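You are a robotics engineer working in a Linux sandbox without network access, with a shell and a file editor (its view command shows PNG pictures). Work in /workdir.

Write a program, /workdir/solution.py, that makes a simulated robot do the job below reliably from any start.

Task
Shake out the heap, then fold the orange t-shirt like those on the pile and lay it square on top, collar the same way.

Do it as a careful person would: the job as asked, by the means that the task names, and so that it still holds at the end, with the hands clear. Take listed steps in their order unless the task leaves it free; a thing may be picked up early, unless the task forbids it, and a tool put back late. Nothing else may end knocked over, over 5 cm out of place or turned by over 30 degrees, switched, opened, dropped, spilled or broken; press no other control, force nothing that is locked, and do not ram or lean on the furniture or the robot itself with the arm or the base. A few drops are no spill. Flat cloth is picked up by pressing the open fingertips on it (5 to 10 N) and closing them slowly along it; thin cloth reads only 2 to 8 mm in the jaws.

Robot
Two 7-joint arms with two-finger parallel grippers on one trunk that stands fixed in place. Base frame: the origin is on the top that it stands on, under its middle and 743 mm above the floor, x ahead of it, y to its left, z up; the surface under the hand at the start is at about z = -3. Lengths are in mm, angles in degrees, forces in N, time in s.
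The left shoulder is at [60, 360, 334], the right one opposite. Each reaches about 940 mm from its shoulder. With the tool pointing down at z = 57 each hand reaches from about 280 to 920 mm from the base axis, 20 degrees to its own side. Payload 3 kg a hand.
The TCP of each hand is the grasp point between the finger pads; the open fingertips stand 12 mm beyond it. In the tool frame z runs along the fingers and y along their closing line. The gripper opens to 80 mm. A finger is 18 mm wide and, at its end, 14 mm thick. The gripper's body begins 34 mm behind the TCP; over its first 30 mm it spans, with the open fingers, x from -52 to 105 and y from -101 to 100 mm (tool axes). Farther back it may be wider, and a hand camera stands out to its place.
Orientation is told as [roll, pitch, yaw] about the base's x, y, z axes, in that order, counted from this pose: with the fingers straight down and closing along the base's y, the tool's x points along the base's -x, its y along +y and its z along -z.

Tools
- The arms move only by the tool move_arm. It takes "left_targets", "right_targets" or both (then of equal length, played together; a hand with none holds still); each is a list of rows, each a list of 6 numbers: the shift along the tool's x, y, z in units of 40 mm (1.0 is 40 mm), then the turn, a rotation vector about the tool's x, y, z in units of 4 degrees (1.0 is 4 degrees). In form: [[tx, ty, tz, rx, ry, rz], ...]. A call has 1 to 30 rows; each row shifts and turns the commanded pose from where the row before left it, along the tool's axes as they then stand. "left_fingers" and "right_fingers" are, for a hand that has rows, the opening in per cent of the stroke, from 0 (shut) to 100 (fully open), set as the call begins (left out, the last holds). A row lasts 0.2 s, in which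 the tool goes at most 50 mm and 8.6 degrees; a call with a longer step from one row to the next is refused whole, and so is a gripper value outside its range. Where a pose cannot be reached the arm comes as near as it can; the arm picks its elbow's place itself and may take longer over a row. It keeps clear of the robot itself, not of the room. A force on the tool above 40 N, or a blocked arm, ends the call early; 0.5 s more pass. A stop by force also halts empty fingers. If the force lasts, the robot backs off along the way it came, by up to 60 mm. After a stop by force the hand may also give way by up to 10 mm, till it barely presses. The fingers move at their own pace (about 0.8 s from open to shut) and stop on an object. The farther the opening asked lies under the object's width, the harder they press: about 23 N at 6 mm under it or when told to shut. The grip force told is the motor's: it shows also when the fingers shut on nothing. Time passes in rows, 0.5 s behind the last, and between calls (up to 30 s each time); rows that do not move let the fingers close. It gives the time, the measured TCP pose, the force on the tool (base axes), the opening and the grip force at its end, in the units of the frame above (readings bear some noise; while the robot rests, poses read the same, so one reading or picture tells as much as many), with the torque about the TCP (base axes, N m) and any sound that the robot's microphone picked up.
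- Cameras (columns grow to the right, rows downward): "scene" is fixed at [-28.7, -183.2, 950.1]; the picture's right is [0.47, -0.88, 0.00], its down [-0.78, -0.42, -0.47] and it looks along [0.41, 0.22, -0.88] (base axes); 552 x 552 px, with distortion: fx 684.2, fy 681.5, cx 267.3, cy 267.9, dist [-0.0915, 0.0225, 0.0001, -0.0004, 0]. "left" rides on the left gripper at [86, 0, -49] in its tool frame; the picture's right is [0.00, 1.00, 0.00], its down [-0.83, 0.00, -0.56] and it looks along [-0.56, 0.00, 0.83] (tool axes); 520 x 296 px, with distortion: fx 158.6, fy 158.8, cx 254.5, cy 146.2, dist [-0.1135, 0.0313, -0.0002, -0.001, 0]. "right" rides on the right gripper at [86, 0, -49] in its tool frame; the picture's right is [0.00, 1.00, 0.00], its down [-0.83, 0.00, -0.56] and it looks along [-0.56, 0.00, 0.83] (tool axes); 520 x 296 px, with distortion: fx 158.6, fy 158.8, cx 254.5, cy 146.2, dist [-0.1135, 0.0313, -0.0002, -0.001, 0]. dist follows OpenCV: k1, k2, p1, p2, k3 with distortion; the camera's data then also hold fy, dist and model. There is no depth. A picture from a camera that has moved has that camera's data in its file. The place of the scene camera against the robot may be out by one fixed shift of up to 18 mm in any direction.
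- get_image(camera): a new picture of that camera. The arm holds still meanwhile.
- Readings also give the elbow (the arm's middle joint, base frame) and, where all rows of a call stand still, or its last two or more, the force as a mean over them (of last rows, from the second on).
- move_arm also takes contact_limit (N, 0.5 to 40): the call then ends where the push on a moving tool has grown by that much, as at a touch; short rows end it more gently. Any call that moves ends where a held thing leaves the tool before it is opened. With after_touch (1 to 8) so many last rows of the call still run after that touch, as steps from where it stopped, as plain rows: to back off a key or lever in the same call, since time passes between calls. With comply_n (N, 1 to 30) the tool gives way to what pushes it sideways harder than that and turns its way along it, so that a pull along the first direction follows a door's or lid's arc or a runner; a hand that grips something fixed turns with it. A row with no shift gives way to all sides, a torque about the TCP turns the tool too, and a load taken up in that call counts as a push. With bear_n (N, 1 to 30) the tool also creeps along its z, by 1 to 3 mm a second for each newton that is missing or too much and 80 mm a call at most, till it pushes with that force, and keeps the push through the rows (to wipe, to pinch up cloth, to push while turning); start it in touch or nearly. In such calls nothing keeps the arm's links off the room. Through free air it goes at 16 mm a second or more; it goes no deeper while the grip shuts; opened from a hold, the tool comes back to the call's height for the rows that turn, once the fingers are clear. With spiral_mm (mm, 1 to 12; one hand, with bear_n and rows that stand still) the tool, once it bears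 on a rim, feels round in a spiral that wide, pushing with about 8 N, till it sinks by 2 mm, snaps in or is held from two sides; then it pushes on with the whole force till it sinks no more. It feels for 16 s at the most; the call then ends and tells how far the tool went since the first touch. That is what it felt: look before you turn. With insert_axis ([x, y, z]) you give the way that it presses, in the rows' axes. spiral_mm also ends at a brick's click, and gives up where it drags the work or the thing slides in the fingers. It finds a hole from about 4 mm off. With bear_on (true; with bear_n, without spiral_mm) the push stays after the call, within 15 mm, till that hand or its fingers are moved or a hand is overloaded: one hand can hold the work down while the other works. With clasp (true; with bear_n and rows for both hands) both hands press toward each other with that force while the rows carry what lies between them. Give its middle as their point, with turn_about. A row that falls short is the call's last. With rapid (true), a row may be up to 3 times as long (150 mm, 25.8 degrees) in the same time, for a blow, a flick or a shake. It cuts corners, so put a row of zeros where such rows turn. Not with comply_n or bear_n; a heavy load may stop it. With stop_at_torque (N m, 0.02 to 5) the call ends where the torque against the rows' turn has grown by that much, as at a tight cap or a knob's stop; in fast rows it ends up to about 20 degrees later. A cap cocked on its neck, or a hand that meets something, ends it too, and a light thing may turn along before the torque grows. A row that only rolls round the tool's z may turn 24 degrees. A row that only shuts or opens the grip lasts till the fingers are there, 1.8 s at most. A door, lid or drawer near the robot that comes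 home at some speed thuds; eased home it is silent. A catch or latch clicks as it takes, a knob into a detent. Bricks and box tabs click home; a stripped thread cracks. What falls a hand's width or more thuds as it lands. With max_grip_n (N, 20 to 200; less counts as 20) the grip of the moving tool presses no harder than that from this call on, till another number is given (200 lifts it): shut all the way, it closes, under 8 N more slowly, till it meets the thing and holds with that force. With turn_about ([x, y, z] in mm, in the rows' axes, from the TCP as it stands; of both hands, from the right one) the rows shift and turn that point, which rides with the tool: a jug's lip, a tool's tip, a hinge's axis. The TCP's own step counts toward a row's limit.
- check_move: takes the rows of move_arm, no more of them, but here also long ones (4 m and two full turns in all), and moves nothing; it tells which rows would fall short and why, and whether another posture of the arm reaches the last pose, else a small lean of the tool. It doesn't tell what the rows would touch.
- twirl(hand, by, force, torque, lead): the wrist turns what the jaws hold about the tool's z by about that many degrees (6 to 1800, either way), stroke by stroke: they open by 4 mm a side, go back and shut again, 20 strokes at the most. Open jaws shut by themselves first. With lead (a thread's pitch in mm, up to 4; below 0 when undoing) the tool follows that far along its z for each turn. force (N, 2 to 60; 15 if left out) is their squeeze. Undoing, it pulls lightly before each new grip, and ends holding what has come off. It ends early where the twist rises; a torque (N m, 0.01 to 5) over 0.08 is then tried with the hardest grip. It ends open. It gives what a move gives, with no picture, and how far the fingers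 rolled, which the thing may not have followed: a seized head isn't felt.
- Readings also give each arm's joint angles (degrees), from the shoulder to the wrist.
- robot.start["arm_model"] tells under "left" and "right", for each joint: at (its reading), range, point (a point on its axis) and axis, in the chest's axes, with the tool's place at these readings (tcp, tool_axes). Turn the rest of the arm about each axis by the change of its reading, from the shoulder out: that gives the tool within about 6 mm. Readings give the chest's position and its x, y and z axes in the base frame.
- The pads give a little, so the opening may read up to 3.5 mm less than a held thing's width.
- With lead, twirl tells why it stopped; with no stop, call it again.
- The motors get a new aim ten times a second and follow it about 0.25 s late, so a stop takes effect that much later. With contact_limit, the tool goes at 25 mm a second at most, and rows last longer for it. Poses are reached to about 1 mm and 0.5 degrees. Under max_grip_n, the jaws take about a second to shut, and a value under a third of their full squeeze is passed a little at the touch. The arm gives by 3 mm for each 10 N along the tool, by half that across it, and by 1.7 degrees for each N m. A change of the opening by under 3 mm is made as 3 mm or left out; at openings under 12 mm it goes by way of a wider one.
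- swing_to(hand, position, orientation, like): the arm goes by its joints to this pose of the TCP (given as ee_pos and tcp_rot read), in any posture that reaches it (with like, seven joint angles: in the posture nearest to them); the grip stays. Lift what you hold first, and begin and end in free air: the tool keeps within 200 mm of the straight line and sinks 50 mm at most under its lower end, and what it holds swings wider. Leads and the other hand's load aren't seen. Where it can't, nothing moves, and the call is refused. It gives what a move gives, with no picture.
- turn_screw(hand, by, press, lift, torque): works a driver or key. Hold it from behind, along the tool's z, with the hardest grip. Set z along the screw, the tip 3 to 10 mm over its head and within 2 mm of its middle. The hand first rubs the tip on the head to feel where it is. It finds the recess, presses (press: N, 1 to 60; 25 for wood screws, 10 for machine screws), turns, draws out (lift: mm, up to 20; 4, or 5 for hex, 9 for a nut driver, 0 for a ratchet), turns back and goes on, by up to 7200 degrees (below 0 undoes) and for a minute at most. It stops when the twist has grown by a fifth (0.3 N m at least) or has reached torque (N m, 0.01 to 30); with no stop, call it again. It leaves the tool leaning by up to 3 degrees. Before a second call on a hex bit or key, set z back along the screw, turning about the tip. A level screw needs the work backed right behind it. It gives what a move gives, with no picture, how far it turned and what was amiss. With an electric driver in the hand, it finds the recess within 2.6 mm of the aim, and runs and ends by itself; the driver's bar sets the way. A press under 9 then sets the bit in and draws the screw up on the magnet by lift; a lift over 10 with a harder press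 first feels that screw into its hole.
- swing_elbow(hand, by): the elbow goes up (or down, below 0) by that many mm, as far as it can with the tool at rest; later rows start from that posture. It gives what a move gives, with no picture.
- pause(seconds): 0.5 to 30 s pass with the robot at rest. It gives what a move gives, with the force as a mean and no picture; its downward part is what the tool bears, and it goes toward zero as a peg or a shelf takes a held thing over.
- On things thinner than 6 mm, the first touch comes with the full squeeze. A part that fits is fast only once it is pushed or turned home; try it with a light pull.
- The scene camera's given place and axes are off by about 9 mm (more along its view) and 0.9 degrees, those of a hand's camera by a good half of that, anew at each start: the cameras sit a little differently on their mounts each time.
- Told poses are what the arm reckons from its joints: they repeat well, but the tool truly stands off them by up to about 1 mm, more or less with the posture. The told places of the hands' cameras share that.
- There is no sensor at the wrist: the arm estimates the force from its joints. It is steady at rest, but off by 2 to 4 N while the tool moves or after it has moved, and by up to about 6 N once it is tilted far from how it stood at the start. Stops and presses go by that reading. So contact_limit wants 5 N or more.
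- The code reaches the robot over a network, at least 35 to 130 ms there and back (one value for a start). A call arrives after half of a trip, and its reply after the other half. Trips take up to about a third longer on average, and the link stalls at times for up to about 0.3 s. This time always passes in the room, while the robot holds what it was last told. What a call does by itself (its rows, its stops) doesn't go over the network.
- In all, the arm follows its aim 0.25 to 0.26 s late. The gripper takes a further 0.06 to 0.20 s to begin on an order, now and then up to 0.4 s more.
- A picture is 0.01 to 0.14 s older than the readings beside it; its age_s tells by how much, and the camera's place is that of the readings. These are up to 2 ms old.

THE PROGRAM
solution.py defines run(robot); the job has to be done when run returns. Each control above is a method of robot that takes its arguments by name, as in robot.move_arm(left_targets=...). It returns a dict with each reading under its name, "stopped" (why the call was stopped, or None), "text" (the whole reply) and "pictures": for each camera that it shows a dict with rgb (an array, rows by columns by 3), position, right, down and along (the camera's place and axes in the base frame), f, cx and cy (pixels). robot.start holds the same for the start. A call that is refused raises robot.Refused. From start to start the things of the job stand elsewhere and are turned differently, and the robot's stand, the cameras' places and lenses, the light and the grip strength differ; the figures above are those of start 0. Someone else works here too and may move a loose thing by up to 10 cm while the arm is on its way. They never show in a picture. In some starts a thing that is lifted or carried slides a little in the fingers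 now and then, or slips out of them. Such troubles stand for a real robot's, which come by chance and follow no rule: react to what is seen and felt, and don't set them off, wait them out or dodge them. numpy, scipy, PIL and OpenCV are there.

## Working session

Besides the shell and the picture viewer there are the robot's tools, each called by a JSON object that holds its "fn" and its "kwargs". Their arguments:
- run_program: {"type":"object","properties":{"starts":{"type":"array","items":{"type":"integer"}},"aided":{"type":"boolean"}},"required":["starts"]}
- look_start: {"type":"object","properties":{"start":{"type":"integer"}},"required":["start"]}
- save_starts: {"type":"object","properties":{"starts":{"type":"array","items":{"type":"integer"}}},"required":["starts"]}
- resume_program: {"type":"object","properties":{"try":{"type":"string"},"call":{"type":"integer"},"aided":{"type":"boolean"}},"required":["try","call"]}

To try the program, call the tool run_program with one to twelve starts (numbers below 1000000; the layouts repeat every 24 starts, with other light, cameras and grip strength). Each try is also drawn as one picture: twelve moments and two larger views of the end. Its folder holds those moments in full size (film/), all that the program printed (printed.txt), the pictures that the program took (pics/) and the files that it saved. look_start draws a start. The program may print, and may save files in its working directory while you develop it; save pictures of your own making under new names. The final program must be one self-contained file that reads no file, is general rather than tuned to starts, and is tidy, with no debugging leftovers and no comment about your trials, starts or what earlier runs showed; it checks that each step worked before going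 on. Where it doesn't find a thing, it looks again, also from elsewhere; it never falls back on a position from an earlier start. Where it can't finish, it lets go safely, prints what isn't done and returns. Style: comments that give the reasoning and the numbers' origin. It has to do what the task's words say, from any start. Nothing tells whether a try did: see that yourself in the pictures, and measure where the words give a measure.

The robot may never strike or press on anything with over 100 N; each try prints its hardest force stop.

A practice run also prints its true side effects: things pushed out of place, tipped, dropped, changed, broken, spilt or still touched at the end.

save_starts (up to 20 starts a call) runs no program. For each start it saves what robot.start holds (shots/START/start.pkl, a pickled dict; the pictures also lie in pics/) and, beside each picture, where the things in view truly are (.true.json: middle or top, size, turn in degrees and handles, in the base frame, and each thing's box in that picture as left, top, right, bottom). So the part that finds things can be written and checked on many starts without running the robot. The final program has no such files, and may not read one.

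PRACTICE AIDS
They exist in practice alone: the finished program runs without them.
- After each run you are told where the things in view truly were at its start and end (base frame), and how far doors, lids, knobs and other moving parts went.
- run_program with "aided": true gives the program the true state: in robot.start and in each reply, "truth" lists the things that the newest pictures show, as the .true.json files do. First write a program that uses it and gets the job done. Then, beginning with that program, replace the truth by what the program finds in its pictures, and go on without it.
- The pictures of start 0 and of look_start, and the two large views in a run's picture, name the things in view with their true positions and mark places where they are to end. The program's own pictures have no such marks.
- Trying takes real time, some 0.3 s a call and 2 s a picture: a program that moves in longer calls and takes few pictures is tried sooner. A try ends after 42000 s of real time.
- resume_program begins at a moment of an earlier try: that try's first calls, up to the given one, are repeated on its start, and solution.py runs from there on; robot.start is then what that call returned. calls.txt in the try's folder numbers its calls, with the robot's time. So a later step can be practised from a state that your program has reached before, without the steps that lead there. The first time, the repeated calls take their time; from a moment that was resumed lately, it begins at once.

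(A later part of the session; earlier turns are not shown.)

View /workdir/view/a.jpg

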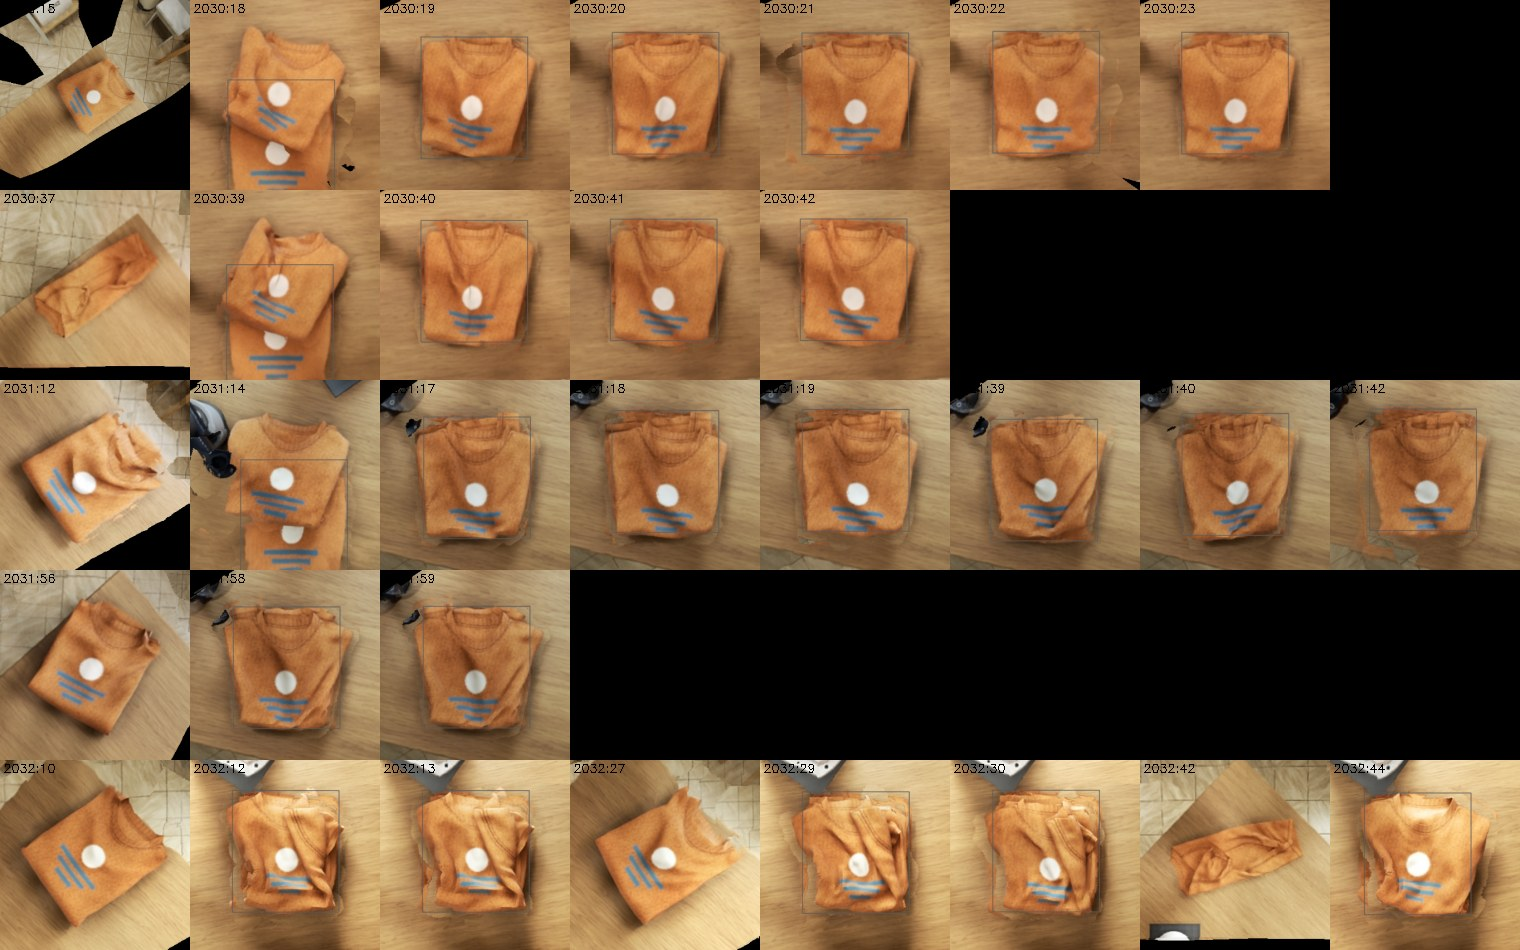

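```bash
cd /workdir && export OMP_NUM_THREADS=1 OPENBLAS_NUM_THREADS=1; sed -n '/^def side_fold(/,/^def end_fold/p;/^def slide_plans/,/^# ---/p;/^def side_fold_merits/,/^def /p' solution.py | head -130
cat > dev/t72.py <<'E'
import sys; sys.path.insert(0,'/workdir/dev')
from show import *
np.set_printoptions(precision=0,suppress=True,linewidth=200)
for k in (10,20):
    d=loadlook(f"runs/051_start2028/look{k:02d}.pkl"); V,P=d['V'],d['pile']; room=Room(d['table'],P)
    c=find_cloth(V,d['table'],d['z'],P); fr=FLAT.fit(c,fit_lie(c).frame); m=side_fold_merits(room,fr.place); side=(1,-1)[m.argmax()]
    print(k,fr.place,'flaw',FLAT.flaw(c,fr),'merits',m)
    for side in (1,-1):
        holds=side_fold(side,c,fr,SIDE_BITE); print(' side',side,'folding',room.folding(holds,fr.place),'fingers',room.fingers(in_places(holds[0],fr.place)),'margins',[room.margin(w) for w in room.manned(in_places(holds,fr.place))],in_places(holds[0],fr.place)[:,:2].ravel())
        y=side*(57-HEM[1]); press=pinch_at(*(fr.to_local(room.grip(c,at,56)) for at in fr.to_base(((380,y),(60,y)))))
        for sc,w in ranked(slide_plans(room,fr,FLAT.outline,press,lambda p:room.folding(holds,p),np.array([0,-side])),-150)[:4]:
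            print('   ',round(sc),{h:(x[0,:4],x[-1,:4]) for h,x in w.items()})
E
python3 dev/t72.py; for d in runs/*; do n=${d##*start}; [ $((n%24)) = 12 ] && echo $d $(tail -1 $d/printed.txt | cut -c1-90); done
```

```text
def side_fold(side, cloth, frame, bite):
    return side_holds(side, np.array([cloth.edge_from(frame, (x, 0), (0, side)) for x in SIDE_GRIPS[:, 0]]), bite)


def end_fold(cloth, frame, bite):
def side_fold_merits(room, places):
    """The merits of the flat shirt's places for folding in its left and its right side."""
    folds = [side_holds(side, SIDE_GRIPS * (1, side), SIDE_BITE) for side in (1, -1)]
    return np.array([room.holding(holds[::2], places) for holds in folds])


def slide_plans(room, frame, outline, press, later, lead):
def slide_plans(room, frame, outline, press, later, lead):
    """Scored ways that press on the cloth and slide it, to where later(places) is good enough.

    Cloth that reaches far from the fingers can only be pulled, in the direction lead.
    """
    middle, body = outline.mean(0), np.clip(outline, (-np.inf, -CREASE), (np.inf, CREASE))
    here, shares = frame.place, np.linspace(0, 1, 7)[:, None]

    def paths(places):
        """The cloth turns about its middle."""
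        steps = here + shares * (places - here)[:, None]
        middles = in_places(middle, steps)
        steps[..., :2] += middles[:, :1] + shares * (middles[:, -1:] - middles[:, :1]) - middles
        return steps

    def rate(places):
        lying = room.lying(outline, paths(places)[:, 2:])
        merits = [later(places), lying.min(-1) + 15, room.holding(press, places), np.full(len(places), AMPLE),
                  AMPLE + 2 * room.grid.sample(room.on_table, in_places(body, places)).min(-1)]
        moves = frame.to_local(in_places(outline, places)) - outline
        if lead is None:          # an end that is pushed against something would be crushed
            merits.append(4 * (lying[:, -1] + 4))
        else:
            merits.append((moves @ lead - 0.7 * abs(moves @ left_of(lead))).min(-1) + AMPLE)
        return np.min(merits, axis=0) - norm(moves).mean(-1) / 12

    dice = np.random.default_rng(0)
    by_pile = frame.moved(*frame.offset_of(room.before_pile)).place
    places = np.vstack([dice.normal(about, spread, (400, 3)) for about, spread in (
        (here, (30, 30, 8)), (here, (90, 90, 25)), (here, (150, 150, 100)), (by_pile, (30, 30, 8)))])
    places[:, :2] += in_places(middle, here * (0, 0, 1)) - in_places(middle, places * (0, 0, 1))
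    places, merits = best_places(rate, places)
    plans, worthwhile = [], rate(here[None])[0] + 4       # a slide ends so far off its aim
    for ways in room.manned(in_places(press[0], paths(places))):
        scores = merits + 2 * np.minimum(room.margin(ways), 0)
        plans += [(scores[k], part(ways, k)) for k in np.argsort(-scores)[:3] if merits[k] > worthwhile]
    return plans


# ---------------------------------------------------------------- plans for stacking
10 [ 17. -35. -15.] flaw 27.476704726158715 merits [-24. -58.]
 side 1 folding -27.185375213623047 fingers [33. 55.] margins [np.float64(-34.1549072265625), np.float64(-27.185375213623047)] [410. 126.  75. 101.]
    -71 {'right': (array([ 345., -229.,   14.,  168.]), array([ 354., -211.,   14.,  166.])), 'left': (array([  45., -166.,   14.,  -12.]), array([  57., -135.,   14.,  -14.]))}
    -74 {'right': (array([ 345., -229.,   14.,  168.]), array([ 349., -221.,   14.,  165.])), 'left': (array([  45., -166.,   14.,  -12.]), array([  53., -140.,   14.,  -15.]))}
    -102 {'left': (array([ 345., -229.,   14., -192.]), array([ 349., -217.,   14., -195.])), 'right': (array([  45., -166.,   14.,  168.]), array([  53., -138.,   14.,  165.]))}
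    -102 {'left': (array([ 345., -229.,   14., -192.]), array([ 354., -211.,   14., -194.])), 'right': (array([  45., -166.,   14.,  168.]), array([  57., -135.,   14.,  166.]))}
 side -1 folding -130.3989971220232 fingers [ 23. -45.] margins [np.float64(-37.444374084472656), np.float64(-54.96445651443935)] [  -5. -205.  286. -349.]
    -18 {'right': (array([414., -16.,  14., 167.]), array([481.,   1.,  14., 158.])), 'left': (array([105.,  53.,  14., -13.]), array([187., 118.,  14., -22.]))}
    -19 {'right': (array([414., -16.,  14., 167.]), array([477.,  13.,  14., 161.])), 'left': (array([105.,  53.,  14., -13.]), array([177., 113.,  14., -19.]))}
    -20 {'right': (array([414., -16.,  14., 167.]), array([476.,  14.,  14., 161.])), 'left': (array([105.,  53.,  14., -13.]), array([177., 116.,  14., -19.]))}
    -83 {'left': (array([ 414.,  -16.,   14., -193.]), array([ 481.,    1.,   14., -202.])), 'right': (array([105.,  53.,  14., -13.]), array([187., 118.,  14., -22.]))}
20 [ 23. -44. -12.] flaw 13.414799582225555 merits [-22. -82.]
 side 1 folding -20.057668685913086 fingers [23. 71.] margins [np.float64(-26.082990646362305), np.float64(-41.33224105834961)] [407. 137.  77. 110.]
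 side -1 folding -120.02051238389171 fingers [ -1. -42.] margins [np.float64(-32.01875305175781), np.float64(-70.49389498680335)] [  10. -217.  313. -323.]
    -19 {'right': (array([420.,  -1.,  14., 169.]), array([479.,  15.,  14., 161.])), 'left': (array([105.,  59.,  14., -11.]), array([176., 121.,  14., -19.]))}
    -19 {'right': (array([420.,  -1.,  14., 169.]), array([480.,  12.,  14., 160.])), 'left': (array([105.,  59.,  14., -11.]), array([178., 120.,  14., -20.]))}
    -19 {'right': (array([420.,  -1.,  14., 169.]), array([481.,   8.,  14., 160.])), 'left': (array([105.,  59.,  14., -11.]), array([180., 118.,  14., -20.]))}
    -92 {'left': (array([ 420.,   -1.,   14., -191.]), array([ 479.,   15.,   14., -199.])), 'right': (array([105.,  59.,  14., -11.]), array([176., 121.,  14., -19.]))}
runs/007_start12 ------------------------------------------------------------------------------------------
runs/008_start12 0.33
runs/034_start12 pile(-10.0 7.5 0.7) T17 E-26 G-9d fo-3 sl-2 fo7 sl-3 sl23 fo12 sl-55 ca-3
runs/038_start36 Not done: the shirt is not folded and on the pile
runs/045_start396 Not done: the shirt would not lie flat
runs/046_start396 Not done: the shirt or the pile can't be found
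runs/047_start396 Not done: a fold could not be made
runs/048_start2004 The shirt is folded and lies on the pile.
runs/051_start2028 Beginning anew: a fold could not be made
```

```bash
cd /workdir && export OMP_NUM_THREADS=1 OPENBLAS_NUM_THREADS=1; cat > dev/t73.py <<'E'
import sys; sys.path.insert(0,'/workdir/dev')
from show import *
from multiprocessing import Pool
from scipy import stats
np.set_printoptions(precision=0,suppress=True,linewidth=200)
def one(a):
    r,s,k=a.split(':'); fs=sorted(glob.glob(f"runs/{r}_start{s}/look*.pkl"),key=lambda f:int(f.split("look")[-1][:-4]))
    d=loadlook(fs[-1] if k=='e' else f"runs/{r}_start{s}/look{int(k):02d}.pkl"); V,P=d['V'],d['pile']
    c=find_packet(V,d['table'],d['z'],P,P.origin)[0]
    fr=find_print(V,d['z']+np.median(c.height[c.mask]),Frame(c.middle,P.angle),40); p=packet_frame(c,(fr or P).angle)
    o,sides=p.to_local(c.edge),heading(np.arange(0,360,90)); A=[];B=[]
    for reach,along in zip(sides@o.T,left_of(sides)@o.T):
        m=(reach>0)&(abs(along)<85); A.append(reach.max()-np.median(reach[m]))
        sl=stats.theilslopes(reach[m],along[m])[0]; q=reach-sl*along; B.append(q.max()-np.median(q[m]))
    e=P.to_local(c.edge)
    return f"{a} median {np.array(A)} line {np.array(B)} beyond pile {np.r_[e.max(0),-e.min(0)]-np.tile(np.divide(PILE_SIZE,2),2)}"
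L=[f'050:{s}:e' for s in range(2012,2023)]+[f'051:{s}:e' for s in (2024,2025,2026,2027,2029,2033,2034,2035)]+['051:2030:%d'%k for k in (20,21,22,23,40,41)]+['051:2029:19','051:2026:21','051:2031:40','051:2031:41','051:2032:12']
print('\n'.join(Pool(2).map(one,L)))
E
python3 dev/t73.py
```

```text
050:2012:e median [4. 8. 6. 2.] line [ 9. 14.  2.  2.] beyond pile [ -8.   2.  -4. -10.]
050:2013:e median [8. 3. 5. 5.] line [3. 3. 2. 6.] beyond pile [-9.  9.  6. -0.]
050:2014:e median [11.  9.  8.  7.] line [6. 2. 4. 1.] beyond pile [-13.   2.  13.  15.]
050:2015:e median [5. 4. 5. 5.] line [5. 4. 7. 2.] beyond pile [-10.  -8.   8.   5.]
050:2016:e median [9. 2. 4. 3.] line [9. 2. 3. 6.] beyond pile [-13. -11.  18.  -2.]
050:2017:e median [13. 12.  5. 10.] line [ 6. 10.  1. 12.] beyond pile [-11.   3.  -2.   6.]
050:2018:e median [ 9.  3.  8. 13.] line [7. 2. 4. 4.] beyond pile [-4. 10.  4.  0.]
050:2019:e median [6. 6. 3. 2.] line [6. 4. 2. 3.] beyond pile [-15.  -4.   3.  -7.]
050:2020:e median [ 8.  2.  3. 10.] line [7. 1. 2. 5.] beyond pile [ -8. -10.  -3.  -3.]
050:2021:e median [5. 4. 6. 4.] line [ 5.  2. 10.  4.] beyond pile [-5. -8.  4. -5.]
050:2022:e median [4. 3. 2. 2.] line [4. 3. 1. 5.] beyond pile [-13.  -7.   0.  -2.]
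051:2024:e median [ 7.  7.  4. 12.] line [7. 6. 2. 7.] beyond pile [-6. -2.  0. 12.]
051:2025:e median [13.  4.  6.  4.] line [15.  2.  3.  3.] beyond pile [ 1. -7. -5. 18.]
051:2026:e median [3. 4. 3. 3.] line [3. 5. 3. 1.] beyond pile [  7. -12.  -5.   1.]
051:2027:e median [ 6.  9.  6. 10.] line [7. 2. 9. 6.] beyond pile [-2.  1. -4. 11.]
051:2029:e median [4. 6. 8. 3.] line [5. 4. 6. 3.] beyond pile [-11.  -2.   5.  -1.]
051:2033:e median [18.  8.  2.  6.] line [13.  3.  2.  5.] beyond pile [-5. -7.  2. -0.]
051:2034:e median [21. 11.  6.  9.] line [20.  7.  5.  4.] beyond pile [15. -4. -5. 18.]
051:2035:e median [9. 4. 4. 3.] line [5. 3. 3. 4.] beyond pile [-5. -6. -0. -0.]
051:2030:20 median [ 8.  7.  3. 12.] line [4. 6. 4. 2.] beyond pile [-5.  3.  8. 11.]
051:2030:21 median [ 5.  4.  5. 17.] line [5. 6. 5. 7.] beyond pile [-4.  3.  6. 12.]
051:2030:22 median [10.  4.  3.  9.] line [4. 4. 4. 3.] beyond pile [-3.  4.  8.  7.]
051:2030:23 median [ 7.  6.  6. 13.] line [3. 6. 3. 5.] beyond pile [-4.  2.  8. 11.]
051:2030:40 median [11.  3.  6.  7.] line [8. 5. 6. 2.] beyond pile [-11.  -4.   8.   9.]
051:2030:41 median [ 4.  4.  8. 15.] line [4. 2. 9. 9.] beyond pile [-13.  -7.  12.  14.]
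051:2029:19 median [ 6. 12.  1. 10.] line [5. 6. 1. 3.] beyond pile [-13.   5.   6.  14.]
051:2026:21 median [9. 4. 5. 2.] line [6. 2. 4. 1.] beyond pile [-2. -9. 14.  6.]
051:2031:40 median [ 6.  9.  4. 13.] line [4. 1. 4. 2.] beyond pile [ 0. 10. 10. 11.]
051:2031:41 median [ 7.  5.  4. 18.] line [3. 3. 4. 6.] beyond pile [-8.  3. 16. 18.]
051:2032:12 median [15. 24. 13. 19.] line [ 9. 20. 17. 23.] beyond pile [-13.   7.   3.   1.]
```

```bash
cd /workdir && export OMP_NUM_THREADS=1 OPENBLAS_NUM_THREADS=1; sed -n '/^# -* plans for stacking/,/^def pull_plans/p' solution.py; cat > dev/t74.py <<'E'
import sys,json; sys.path.insert(0,'/workdir/dev')
from show import *
np.set_printoptions(precision=0,suppress=True,linewidth=200)
ims=[]
for s,k in ((2032,10),(2032,27),(2031,56)):
    f=f"runs/051_start{s}/look{k:02d}.pkl"; d=loadlook(f); V,P=d['V'],d['pile']; room=Room(d['table'],P); call=pickle.load(open(f,'rb'))['call']
    c=find_packet(V,d['table'],d['z'],P,V[0].position[:2])[0]
    fr=next(x for a in range(0,360,60) if (x:=find_print(V,d['z']+np.median(c.height[c.mask]),Frame(c.middle,a),40))); p=packet_frame(c,fr.angle)
    print(s,k,'packet',p.place,'pile',P.place)
    if k!=27:
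        sc,w=carry_plans(room,p,AMPLE/2,-50)[0]; print(round(sc)); print(np.hstack([w['left'],w['right'],norm(w['left'][:,:3]-w['right'][:,:3])[:,None],P.to_local((w['left'][:,:2]+w['right'][:,:2])/2)]))
    js=sorted(glob.glob(f'runs/051_start{s}/pics/*.json'),key=lambda f:int(f.split('/')[-1].split('_')[0])); n=lambda f:int(f.split('/')[-1].split('_')[0])
    a,b=next((a,b) for a,b in zip(js,js[1:]) if n(a)>call and n(b)==n(a)+1)
    for j in (a,b): print(j,np.array(json.load(open(j))['position']))
    ims.append(np.hstack([cv2.imread(j[:-4]+'png') for j in (a,b)]))
cv2.imwrite('view/a.jpg',np.vstack(ims))
E
python3 dev/t74.py
```

```text
# ---------------------------------------------------------------- plans for stacking

# The folded shirt, the "packet", is always held at its folded edge, where no layer can escape.
ON_PILE = PILE_HEIGHT + FINGERTIP + 14        # the TCP's height as it lets go over the pile
# Laying it, a hand goes through these distances from the pile's folded edge and heights, from
# where the hanging end first touches; the cloth then neither slides nor bunches.
LAYING = np.array([(236, PILE_HEIGHT + 229), (152, PILE_HEIGHT + 150), (50, PILE_HEIGHT + 50), (18, ON_PILE)], float)
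OVER_PILE = 6                     # the pose of a carry's way at which the packet hangs by the pile
GAP = np.array([[250, 140], [20, 180]])       # the way between the mast and an arm
GRIP = 68                         # from the middle; held farther out, the side flaps would be drawn open
SPREAD = 65                       # a dragged packet turns as if it rubbed on a ring this wide about its middle
AXLE = 70                         # on an arc it follows like a trailer with its axle so far behind the middle


def folded_edge(ys, inward):
    return np.array([[inward - PILE_SIZE[0] / 2, y] for y in ys])


def misplacement(packet, pile):
    """How far the packet's worst edge lies from the pile's."""
    return abs(pile.to_local(packet.to_base(PACKET.outline)) - PACKET.outline).max()


def carry_course(room, packet, hands, turned, numbers):
    """Two hands hang the packet from its corners and lay it on the pile, collar first.

    Where the farther arm can't follow, its hand may let go at some height, and the packet may be
    laid short, on an arc, to be dragged on afterwards. A turned hand has its camera inward.
    """
    *detours, lift, short, bend, height = numbers
    arc = short / 160 * np.degrees(bend / 100)
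    goal = room.pile.moved((AXLE, 0) + short * heading(arc / 2), arc).moved((-AXLE, 0))
    top, floor = LAYING[0, 1] + 45, room.floor(packet.to_base(folded_edge([0], END_BITE)[0]))
    # It is peeled up toward its open end, as it will be laid, so that the layers don't slide on each other.
    lifting = np.array([((END_BITE - BESIDE) / 2, floor + ON_TABLE + 6), (END_BITE, floor + 42),
                        (140, floor + 184), (160, top)])
    laying = np.vstack([(LAYING[0, 0], top + lift / 2), LAYING, LAYING[-1] + (-STEP_OFF, 6)])
    far = np.argmax([norm(room.pile.origin - SHOULDER[hand][:2]) for hand in hands])
    # The collar's end swings toward the hand that holds on, by 0.4 of the height at which the other lets go.
    slant = -MIRROR[far] * 0.4 * height / LAYING[0, 0]
    middles = np.vstack([*(packet.to_base(folded_edge([0], x)) for x, _ in lifting),
                         *(goal.to_base(folded_edge([slant * x], x)) for x, _ in laying)])
    detours, turn = np.reshape(detours, (2, 3)), wrap(goal.angle - packet.angle)
    behind_mast = room.pile.origin[0] < 0 < packet.origin[0]
    via = GAP * (1, np.sign(room.pile.origin[1])) if behind_mast else along_way(middles[3:5], (1 / 3, 2 / 3))
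    middles = np.insert(middles, 4, via + detours[:, :2], axis=0)
    angles = packet.angle + 180 + np.array([0] * 4 + [*turn * np.array([1, 2]) / 3 + detours[:, 2]] + [turn] * 6)
    spans = 2 * GRIP + 5 * (np.arange(len(angles)) > 1)        # the hands part to keep the edge taut
    holds = hold(abreast(middles, angles, spans), [*lifting[:, 1], top + lift / 2, top + lift, *laying[:, 1]], angles,
                 [-EDGE_TILT, -5] + [0] * 7 + [-5, -15, -15])
    last = np.interp(ON_PILE + height, *LAYING[::-1, ::-1].T) - max(STEP_OFF - 2 * height, 0), ON_PILE + height
    behind, above = np.maximum(last - laying, 0).T
    # The hand that stays behind comes inward, or the cloth between the hands would be torn from them.
    inward = np.pad(spans[-1] - np.sqrt(spans[-1] ** 2 - behind[:-1] ** 2 - above[:-1] ** 2), (0, 1), "edge")
    holds[OVER_PILE:, far, :2] += np.outer(behind, goal.x) + np.outer(inward, MIRROR[far] * goal.y)
    holds[OVER_PILE:, far, 2] += above
    ways = {hand: unwound(hand, turned_round(way) if about else way)
            for hand, way, about in zip(hands, np.swapaxes(holds, 0, 1), turned)}
    # The hanging packet has to pass the mast and the arms' feet, and to find room where it lands.
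    sides = abreast(middles[3:-3], angles[3:-3], PILE_SIZE[1])
    swept = ndimage.zoom(sides, (3, 2, 1), order=1, mode="nearest").reshape(-1, 2)
    rooms = ((room.grid.sample(room.from_robot, swept) - 20) / 5,
             room.grid.sample(room.for_packet, goal.to_base(PACKET.edge[::3])) / 3)
    return ways, np.concatenate([np.minimum(np.concatenate(rooms), 0), detours.ravel() / 60,
                                 [lift / 60, short / 12, bend / 25, height / 5]])


def carry_plans(room, packet, wanted, least_score):
    """The best few scored ways for the carry, worked out from several first guesses."""
    plans = []
    for (height, short), turned, hands in itertools.product(
            ((0, 0), (45, 0), (45, 80), (45, 160)), ((0, 0), (0, 1), (1, 0)), (HANDS, HANDS[::-1])):
        numbers = [(0, -300, 300), (0, -300, 300), (0, -80, 80)] * 2 + [
            (120 if height else 10, 0, 200), (short, 0, 180), (0, -50, 50), (height, 0, GRIP)]
        course = functools.partial(carry_course, room, packet, hands, turned)
        ways, _ = course(np.array(numbers)[:, 0])
        crossed = (ways["left"] - ways["right"])[[0, OVER_PILE], 1].min() < -110
        if not crossed and least(clearances({hand: leaned(hand, way[:1]) for hand, way in ways.items()})) > -25:
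            plans.append(eased(room, course, numbers, wanted))
            if plans[-1][0] > -6:
                break
    return ranked(plans, least_score)[:4]


def dragged(packet, grip, path):
    """The packet's frames as a point of it is drawn along a path; it turns freely about that point."""
    frames = [packet]
    for step, point in zip(np.diff(path, axis=0), path[1:]):
        lever = frames[-1].to_base(grip) - frames[-1].origin
        turn = np.degrees(step @ left_of(lever) / (lever @ lever + SPREAD ** 2))
        frames.append(Frame(point, frames[-1].angle + turn).moved(-grip))
    return frames


def drag_plans(room, packet):
    """One hand drags the packet onto the pile by that point of its folded edge that squares it best."""
    pile, shares = room.pile, np.linspace(0, 1, 9)
    drags, worthwhile = [], np.interp(misplacement(packet, pile), (16, 20, 43), (0, 14, 30))    # each one wrinkles it
    for grip, bow in itertools.product(folded_edge(range(-80, 81, 20), END_BITE / 2), np.linspace(-0.3, 0.3, 21)):
        start, end = packet.to_base(grip), pile.to_base(grip)
        path = start + np.outer(shares, end - start) + np.outer(bow * np.sin(np.pi * shares), left_of(end - start))
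        frames = dragged(packet, grip, path)
        off = misplacement(frames[-1], pile)
        # Cloth can't be pushed, and a packet that meets the pile askew would shove it.
        if (off < worthwhile and (end - start) @ unit(start - packet.origin) > -4
                and all(abs(wrap(frame.angle - pile.angle)) < 30 for frame in frames)
                and room.grid.sample(room.from_robot, path[:5]).min() > CREASE - 25 - abs(grip[1])):
            drags.append((off + abs(grip[1]) * norm(end - start) / 400 + 10 * abs(bow), path))
    plans = []
    for _, same_grip in itertools.groupby(drags, lambda drag: drag[1][0, 0]):
        cost, path = min(same_grip, key=lambda drag: drag[0])
        # Held lower, the drooping corners would catch on the pile's edge and push it along.
        lift = np.minimum(np.where(shares < 0.5, 1 / 3, 0.7 * (1 - shares)) * norm(path[-1] - path[0]), 50)
        plans += pull_plans(room, path, ON_PILE + lift, packet.angle, 3 * cost)
    return plans


def pull_plans(room, path, heights, first, cost):
2032 10 packet [569.  46. 305.] pile [-225. -213.  305.]
Traceback (most recent call last):
  File "/workdir/dev/t74.py", line 11, in <module>
    sc,w=carry_plans(room,p,AMPLE/2,-50)[0]; print(round(sc)); print(np.hstack([w['left'],w['right'],norm(w['left'][:,:3]-w['right'][:,:3])[:,None],P.to_local((w['left'][:,:2]+w['right'][:,:2])/2)]))
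         ~~~~~~~~~~~^^^^^^^^^^^^^^^^^^^^
  File "/workdir/dev/sol.py", line 1604, in carry_plans
    plans.append(eased(room, course, numbers, wanted))
                 ~~~~~^^^^^^^^^^^^^^^^^^^^^^^^^^^^^^^
  File "/workdir/dev/sol.py", line 1292, in eased
    log('eased', round(-norm(shortfalls(best))[0]), best[0, :len(guess)], list(first), abs(best)[0, len(guess):].reshape(-1, 3).max(0), why(room, part(leaning(best)[0], 0)))
    ^^^
NameError: name 'log' is not defined
```

View /workdir/view/a.jpg

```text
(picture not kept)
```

```bash
cd /workdir && export OMP_NUM_THREADS=1 OPENBLAS_NUM_THREADS=1; sed -i 's/^ims=\[\]/ims=[]; eased.__globals__.update(log=lambda *a:print(*a[:4]),why=lambda *a:0)/' dev/t74.py; python3 dev/t74.py
```

```text
2032 10 packet [569.  46. 305.] pile [-225. -213.  305.]
eased -88 [-0.  0.  2.  1. 28. 12. 52.  0.  0. 37.] ['right', 'left']
eased -74 [-0.  1. -1. -4. 19.  6. 50.  0.  0. 44.] ['right', 'left']
eased -155 [ -5.  11. -22. -14.  13.  -0.  74.  21. -21.  45.] ['right', 'left']
eased -70 [ -0.   2.  -5.   3.  26.  13. 142.   0.   0.  39.] ['right', 'left']
eased -59 [ -0.   2.  -4.   3.  28.  14. 139.   1.   0.  48.] ['right', 'left']
eased -44 [-43. -12. -27.  12.   9.   6. 108.   0.   0.  38.] ['right', 'left']
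eased -84 [ -1.   4.  -8.  -8.  14.  12. 148.  46. -10.  35.] ['right', 'left']
eased -80 [ -1.   3.  -7.   0.  13.  12. 148.  28. -23.  33.] ['right', 'left']
eased -134 [-102.   47.  -53.   85.  -22.  -64.  165.  167.  -50.    0.] ['right', 'left']
eased -92 [ -2.   3.  -9.  -3.  33.  24. 177.  68. -50.  13.] ['right', 'left']
eased -112 [ -2.   3.  -9.  -3.  21.  17. 164. 135. -50.   0.] ['right', 'left']
eased -176 [  5.  12. -14.   6. -28. -78. 113. 176. -50.   0.] ['right', 'left']
-44
[[ 560.  177.   20. -145.  -18.    4.  449.   99.   20.  215.   18.    4.  136.  131.  798.]
 [ 571.  161.   42. -145.  -18.    5.  460.   82.   42.  215.   18.    5.  136.  151.  798.]
 [ 637.   72.  184. -145.  -17.    0.  521.   -9.  184.  215.   17.    0.  141.  261.  799.]
 [ 648.   56.  316. -145.  -17.    0.  533.  -25.  316.  215.   17.    0.  141.  281.  799.]
 [ 276. -141.  370. -171.  -18.    1.  137. -162.  370.  179.   19.   16.  141.  197.  389.]
 [  85. -125.  424. -138.  -21.    4.  -21. -217.  424.  186.   25.   -5.  141.  113.  235.]
 [ -89. -257.  370. -156.  -44.   -0. -205. -338.  370.  135.   44.    6.  141.  114.   15.]
 [ -89. -257.  271. -145.  -53.    2. -205. -338.  271.  135.   47.   20.  141.  114.   15.]
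 [-142. -191.  192. -150.  -56.  -20. -257. -272.  192.  172.   10.   20.  141.   30.   10.]
 [-199. -124.  106. -150.  -67.  -50. -321. -193.   92.  208.   14.   10.  141.  -65.    3.]
 [-210. -133.  106. -143.  -67.  -53. -341. -168.   68.  215.   21.   14.  141.  -81.   -6.]
 [-212. -134.  106. -154.  -65.  -48. -363. -140.   74.  215.   17.   15.  155.  -98.   -8.]]
runs/051_start2032/pics/338_left.json [-111. -242.  481.]
runs/051_start2032/pics/339_right.json [-250. -414.  418.]
2032 27 packet [546.  22. 300.] pile [-225. -213.  305.]
runs/051_start2032/pics/748_left.json [-106. -227.  484.]
runs/051_start2032/pics/749_right.json [-253. -410.  427.]
2031 56 packet [656. 163. -31.] pile [-260.  -55.  326.]
eased -24 [  0.   6.  -4.   3.  12.  -3.  17.  96. -21.  68.] ['right', 'left']
eased -17 [ -1.   1.   0.  -8.   6.  -7.  14. 121. -49.  37.] ['right', 'left']
eased -26 [  0.   2.  -2.   1.  10.  -6.  15. 130. -28.  22.] ['right', 'left']
eased -39 [ 21.   3.  35.  -7.   5. -10. 128.  98.  -7.  68.] ['right', 'left']
eased -23 [ 32.  16.  31. -19.  33. -27. 151. 106. -26.  54.] ['right', 'left']
eased -55 [ 37.  17.  20. -13.   2. -14. 115.  98.  -8.  68.] ['right', 'left']
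eased -28 [ 25.  16.  43.  -9.  28. -16. 125. 115.  -9.  61.] ['right', 'left']
eased -18 [ 67.  39.   8. 102.  18. -19. 130. 125. -27.  44.] ['right', 'left']
eased -40 [ 35.  35.   2. -33.  29.   5. 115. 114. -14.  59.] ['right', 'left']
eased -27 [ 34.  25.  18.   7.   5. -27. 130. 131. -14.  51.] ['right', 'left']
eased -24 [ 41.  -6.  42.  22.  12. -11. 133. 133. -15.  42.] ['right', 'left']
eased -18 [ 39.  18.  20. -19. -14. -20. 114. 130. -22.  51.] ['right', 'left']
-17
[[ 595.  280.   20.   59.   18.   -4.  525.  163.   20.   59.  -18.   -4.  136.  525.  688.]
 [ 612.  269.   42.   59.   18.   -5.  542.  153.   42.   59.  -18.   -5.  136.  545.  689.]
 [ 708.  214.  184.   59.   17.   -0.  634.   94.  184.   59.  -16.   -0.  141.  655.  694.]
 [ 725.  204.  316.   60.   18.   -0.  651.   83.  316.   59.  -11.   -2.  141.  675.  695.]
 [ 294.  -84.  323.   55.   23.   -0.  205. -194.  323.   52.    4.   -9.  141.  469.  215.]
 [  69. -133.  330.   40.   27.    3.  -46. -215.  330.   37.    8.  -13.  141.  291.   54.]
 [ -21. -167.  323.   54.   40.   11. -136. -247.  323.   34.    2.  -16.  141.  235.  -24.]
 [ -21. -167.  271.   58.   37.   14. -136. -247.  271.   35.   -4.  -17.  141.  235.  -24.]
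 [ -73. -101.  192.   38.   25.   40. -189. -181.  192.   41.  -13.  -18.  141.  155.    1.]
 [-130.  -32.  105.   37.    8.   64. -252. -101.   92.   40.  -12.  -15.  141.   63.   29.]
 [-141.  -39.  105.   40.    8.   62. -272.  -76.   68.   38.  -13.  -19.  141.   46.   28.]
 [-143.  -40.  105.   42.   10.   63. -294.  -48.   74.   37.  -13.  -17.  154.   29.   32.]]
runs/051_start2031/pics/1216_left.json [  57. -187.  414.]
runs/051_start2031/pics/1217_right.json [-181. -287.  392.]
```

View /workdir/view/a.jpg

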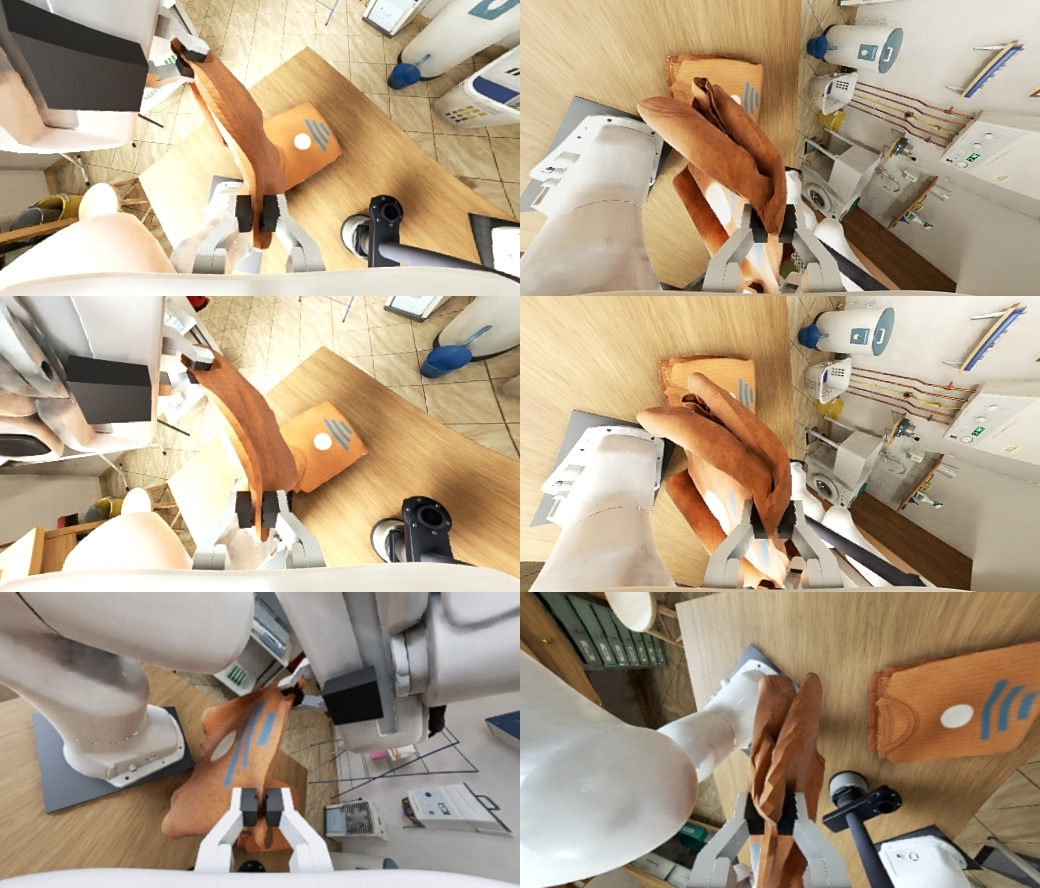

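```bash
cd /workdir && export OMP_NUM_THREADS=1 OPENBLAS_NUM_THREADS=1; cat > dev/t75.py <<'E'
import sys,json; sys.path.insert(0,'/workdir/dev')
from show import *
from multiprocessing import Pool
np.set_printoptions(precision=0,suppress=True,linewidth=200)
src=open('solution.py').read()
old="        ways[..., 3:] += tilts\n        return dict(zip(first, np.swapaxes(ways, 0, 1))), [np.array(costs),"
assert old in src
G0={}; exec(src,G0); G1={}; exec(src.replace(old,old+" np.maximum(abs(tilts[..., 0]) - 35, 0) * (plain[..., 2] < 300) / 1.5,"),G1)
def one(a):
    r,s=a; out=''
    for f in sorted(glob.glob(f"runs/{r}_start{s}/look*.pkl"),key=lambda f:int(f.split("look")[-1][:-4])):
        raw=pickle.load(open(f,'rb'))
        if raw['kind']=='scan' and len(raw['views'])>3: break
    d=loadlook(f); V,P=d['V'],d['pile']
    try:
        c=find_packet(V,d['table'],d['z'],P,V[0].position[:2])[0]
        fr=next(x for a in range(0,360,60) if (x:=find_print(V,d['z']+np.median(c.height[c.mask]),Frame(c.middle,a),40))); p=packet_frame(c,fr.angle)
    except Exception as e: return f'{s} {e!r}'
    for G in (G0,G1):
        pl=G['carry_plans'](G['Room'](d['table'],P),p,AMPLE/2,-150)
        sc,w=pl[0]; out+=f"\n   {sc:.0f} room {least(clearances(divided(w,np.full(11,3)))):.0f} twist "+str([(w[h][7:10,3]-P.angle+180)%180-90 for h in HANDS])+f" end {P.to_local((w['left'][-2,:2]+w['right'][-2,:2])/2)}"
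    return f'{s} {P.place}'+out
print('\n'.join(Pool(2).map(one,[('051',2032),('051',2031),('051',2030),('051',2034),('050',2014),('050',2021)],1)))
E
timeout 400 python3 dev/t75.py
```

```text
2032 [-225. -213.  305.]
   -44 room -13 twist [array([ 0., -5., -5.]), array([-80., -43.,  -7.])] end [-81.  -6.]
   -46 room -13 twist [array([-2., -5., -5.]), array([-58., -37.,  -7.])] end [-81.  -6.]
2031 [-260.  -55.  326.]
   -18 room 12 twist [array([ -6., -49., -20.]), array([-21.,  -9., -17.])] end [42. 26.]
   -17 room 12 twist [array([ -4., -18., -20.]), array([-20., -14., -16.])] end [47. 27.]
2030 [-317.  -57.  303.]
   -32 room -10 twist [array([  0., -12.,   9.]), array([-21., -19., -18.])] end [40. 23.]
   -30 room -10 twist [array([ -5., -18.,  -9.]), array([ 1.,  4., -7.])] end [46. 27.]
2034 [-197. -147.  -31.]
   -14 room 14 twist [array([ -1., -16., -36.]), array([-10.,  -7.,  -6.])] end [-38.  11.]
   -14 room 14 twist [array([ -1., -16., -36.]), array([-10.,  -7.,  -6.])] end [-38.  11.]
2014 [-186. -156.  -14.]
   -23 room 9 twist [array([-15., -36.,   5.]), array([ 1.,  5., -1.])] end [-45. -10.]
   -21 room 12 twist [array([-11., -13., -17.]), array([-4., -4., -7.])] end [-42. -10.]
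2021 [-212.  -65.  -38.]
   -16 room 10 twist [array([ -2.,  -5., -16.]), array([-11.,  -7.,  -8.])] end [25.  7.]
   -16 room 10 twist [array([ -2.,  -5., -16.]), array([-11.,  -7.,  -8.])] end [25.  7.]
```

```bash
cd /workdir && export OMP_NUM_THREADS=1 OPENBLAS_NUM_THREADS=1; cat > /tmp/ed52.py <<'E'
import glob
def sub(old,new):
    hit=[f for f in glob.glob('/workdir/src/[0-9]*.py') if old in open(f).read()]
    assert len(hit)==1 and open(hit[0]).read().count(old)==1,(old,hit)
    s=open(hit[0]).read(); open(hit[0],'w').write(s.replace(old,new))
sub('''def faults(cloth, packet, front, floor):
''','''def jut(outline, side):
    """How far a packet's outline stands out of the line of one side, which may slant by 4 degrees."""
    reach, along = outline @ side, outline @ left_of(side)
    middle = (reach > 0) & (abs(along) < 85)
    if middle.sum() < 10:
        return PILE_SIZE[0]
    reach = reach - along * np.clip(np.polyfit(along[middle], reach[middle], 1)[0], -0.07, 0.07)
    return reach.max() - np.median(reach[middle])


def faults(cloth, packet, front, floor):
''')
sub('''    outline, sides = packet.to_local(cloth.edge), heading(np.arange(0, 360, 90))
    juts = [reach.max() - np.median([0, *reach[(reach > 0) & (abs(along) < 85)]])
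            for reach, along in zip(sides @ outline.T, left_of(sides) @ outline.T)]
''','''    outline = packet.to_local(cloth.edge)
    juts = [jut(outline, side) for side in heading(np.arange(0, 360, 90))]
''')
sub('''        for _ in range(ROUNDS):
''','''        for shakes in range(ROUNDS):
''')
sub('''            if cloth.area > NEARLY_FLAT:
''','''            if shakes and cloth.area > NEARLY_FLAT:       # if it is flat at once, it lies where a fold has failed
''')
sub('''                frame = self.slide(frame, shape, self.presses(cloth, frame, presses), later, lead)
                slides += 1
''','''                slid = self.slide(frame, shape, self.presses(cloth, frame, presses), later, lead)
                slides, frame = slides + 1 + (slid is frame), slid        # one that can't be made counts double
''')
sub('''    def fold_up(self, frame):
''','''    def first_side(self, frame):
        """The side with more room for its fold: as the shirt lies or, if both are cramped, after a slide."""
        def later(which, places):
            return side_fold_merits(self.room, places)[which]

        merits = side_fold_merits(self.room, frame.place)
        if merits.max() < SIDE_ROOM:
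            for which, side in enumerate((1, -1)):
                plans = slide_plans(self.room, frame, FLAT.outline, pinch_at(*side_presses(side, HEM[1])),
                                    functools.partial(later, which), np.array([0, -side]))
                merits[which] = max([merits[which], *(score + 10 for score, _ in plans)])     # less its toll
        return (1, -1)[merits.argmax()]

    def fold_up(self, frame):
''')
sub('''        first = (1, -1)[side_fold_merits(self.room, frame.place).argmax()]
''','''        first = self.first_side(frame)
''')
sub('''            y = side * (57 - far_edge)
''','')
sub('''functools.partial(side_fold, side), SIDE_BITE, -14,
                              ((380, y), (60, y)), np.array([0, -side]))''','''functools.partial(side_fold, side), SIDE_BITE, SIDE_ROOM,
                              side_presses(side, far_edge), np.array([0, -side]))''')
sub('''def side_fold_merits(room, places):
''','''def side_presses(side, far_edge):
    """Where the hands press to slide the shirt before a side's fold: just within its far edge."""
    return [(x, side * (57 - far_edge)) for x in (380, 60)]


def side_fold_merits(room, places):
''')
sub('''NEAT = 24                         # flaw allowed in an outline
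''','''NEAT = 24                         # flaw allowed in an outline
SIDE_ROOM = -14                   # merit wanted for a side's fold; leaning hands make up for that much
''')
sub('10, 4800 ','10, 4000 ')
sub('def eased(room, course, numbers=(), wanted=AMPLE / 2):','def eased(room, course, numbers=(), wanted=AMPLE / 2, twist=np.inf):')
sub('''    (first guess, lowest, highest).
''','''    (first guess, lowest, highest). Near the table, a hand that turns by over twist is costly.
''')
sub('''        return dict(zip(first, np.swapaxes(ways, 0, 1))), [np.array(costs), tilts * prices, np.diff(tilts, axis=2) / 16]
''','''        curl = np.maximum(abs(tilts[..., 0]) - twist, 0) * (plain[..., 2] < 300)
        costs = [np.array(costs), tilts * prices, np.diff(tilts, axis=2) / 16, curl / 1.5]
        return dict(zip(first, np.swapaxes(ways, 0, 1))), costs
''')
sub('''plans.append(eased(room, course, numbers, wanted))''','''plans.append(eased(room, course, numbers, wanted, twist=35))      # more would curl the packet's side''')
E
python3 /tmp/ed52.py && python3 dev/final.py && python3 -m py_compile solution.py && python3 dev/lint.py solution.py; awk 'length>120' solution.py; cat src/[0-9]*.py > dev/sol.py; diff /tmp/solution051.py solution.py
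cat > dev/t76.py <<'E'
import sys,time; sys.path.insert(0,'/workdir/dev')
from show import *
G={}; exec(open('solution.py').read(),G)
for k in (10,20):
    d=loadlook(f"runs/051_start2028/look{k:02d}.pkl"); V,P=d['V'],d['pile']; j=G['Job'].__new__(G['Job']); j.room=G['Room'](d['table'],P)
    c=find_cloth(V,d['table'],d['z'],P); lie=fit_lie(c); fr=FLAT.fit(c,lie.frame); t=time.time(); print(k,'first side',j.first_side(fr),round(time.time()-t,1),'s; re-shake',lie.misfit(c),[round(s) for s,_ in ranked(G['plans_by_edge'](j.room,c,lie,[]),-150)[:3]])
E
python3 dev/t76.py
```

```text
unused const ARMPIT
undefined []
1020a1021,1030
> def jut(outline, side):
>     """How far a packet's outline stands out of the line of one side, which may slant by 4 degrees."""
>     reach, along = outline @ side, outline @ left_of(side)
>     middle = (reach > 0) & (abs(along) < 85)
>     if middle.sum() < 10:
>         return PILE_SIZE[0]
>     reach = reach - along * np.clip(np.polyfit(along[middle], reach[middle], 1)[0], -0.07, 0.07)
>     return reach.max() - np.median(reach[middle])
> 
> 
1023,1025c1033,1034
<     outline, sides = packet.to_local(cloth.edge), heading(np.arange(0, 360, 90))
<     juts = [reach.max() - np.median([0, *reach[(reach > 0) & (abs(along) < 85)]])
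<             for reach, along in zip(sides @ outline.T, left_of(sides) @ outline.T)]
---
>     outline = packet.to_local(cloth.edge)
>     juts = [jut(outline, side) for side in heading(np.arange(0, 360, 90))]
1246c1255
< def eased(room, course, numbers=(), wanted=AMPLE / 2):
---
> def eased(room, course, numbers=(), wanted=AMPLE / 2, twist=np.inf):
1250c1259
<     (first guess, lowest, highest).
---
>     (first guess, lowest, highest). Near the table, a hand that turns by over twist is costly.
1270c1279,1281
<         return dict(zip(first, np.swapaxes(ways, 0, 1))), [np.array(costs), tilts * prices, np.diff(tilts, axis=2) / 16]
---
>         curl = np.maximum(abs(tilts[..., 0]) - twist, 0) * (plain[..., 2] < 300)
>         costs = [np.array(costs), tilts * prices, np.diff(tilts, axis=2) / 16, curl / 1.5]
>         return dict(zip(first, np.swapaxes(ways, 0, 1))), costs
1472a1484,1488
> def side_presses(side, far_edge):
>     """Where the hands press to slide the shirt before a side's fold: just within its far edge."""
>     return [(x, side * (57 - far_edge)) for x in (380, 60)]
> 
> 
1596c1612
<             plans.append(eased(room, course, numbers, wanted))
---
>             plans.append(eased(room, course, numbers, wanted, twist=35))      # more would curl the packet's side
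1671c1687
< ATTEMPTS, PATIENCE = 10, 4800     # at the whole job, and seconds for them; one takes about 600
---
> ATTEMPTS, PATIENCE = 10, 4000     # at the whole job, and seconds for them; one takes about 600
1672a1689
> SIDE_ROOM = -14                   # merit wanted for a side's fold; leaning hands make up for that much
2023c2040
<         for _ in range(ROUNDS):
---
>         for shakes in range(ROUNDS):
2026c2043
<             if cloth.area > NEARLY_FLAT:
---
>             if shakes and cloth.area > NEARLY_FLAT:       # if it is flat at once, it lies where a fold has failed
2061,2062c2078,2079
<                 frame = self.slide(frame, shape, self.presses(cloth, frame, presses), later, lead)
<                 slides += 1
---
>                 slid = self.slide(frame, shape, self.presses(cloth, frame, presses), later, lead)
>                 slides, frame = slides + 1 + (slid is frame), slid        # one that can't be made counts double
2088a2106,2118
>     def first_side(self, frame):
>         """The side with more room for its fold: as the shirt lies or, if both are cramped, after a slide."""
>         def later(which, places):
>             return side_fold_merits(self.room, places)[which]
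> 
>         merits = side_fold_merits(self.room, frame.place)
>         if merits.max() < SIDE_ROOM:
>             for which, side in enumerate((1, -1)):
>                 plans = slide_plans(self.room, frame, FLAT.outline, pinch_at(*side_presses(side, HEM[1])),
>                                     functools.partial(later, which), np.array([0, -side]))
>                 merits[which] = max([merits[which], *(score + 10 for score, _ in plans)])     # less its toll
>         return (1, -1)[merits.argmax()]
> 
2091c2121
<         first = (1, -1)[side_fold_merits(self.room, frame.place).argmax()]
---
>         first = self.first_side(frame)
2093,2095c2123,2124
<             y = side * (57 - far_edge)
<             frame = self.fold(shape, frame, functools.partial(side_fold, side), SIDE_BITE, -14,
<                               ((380, y), (60, y)), np.array([0, -side]))
---
>             frame = self.fold(shape, frame, functools.partial(side_fold, side), SIDE_BITE, SIDE_ROOM,
>                               side_presses(side, far_edge), np.array([0, -side]))
10 first side -1 3.5 s; re-shake 5.147447716084367 [-29, -33, -39]
20 first side -1 3.8 s; re-shake 4.23417814356294 [-53, -55, -57]
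```

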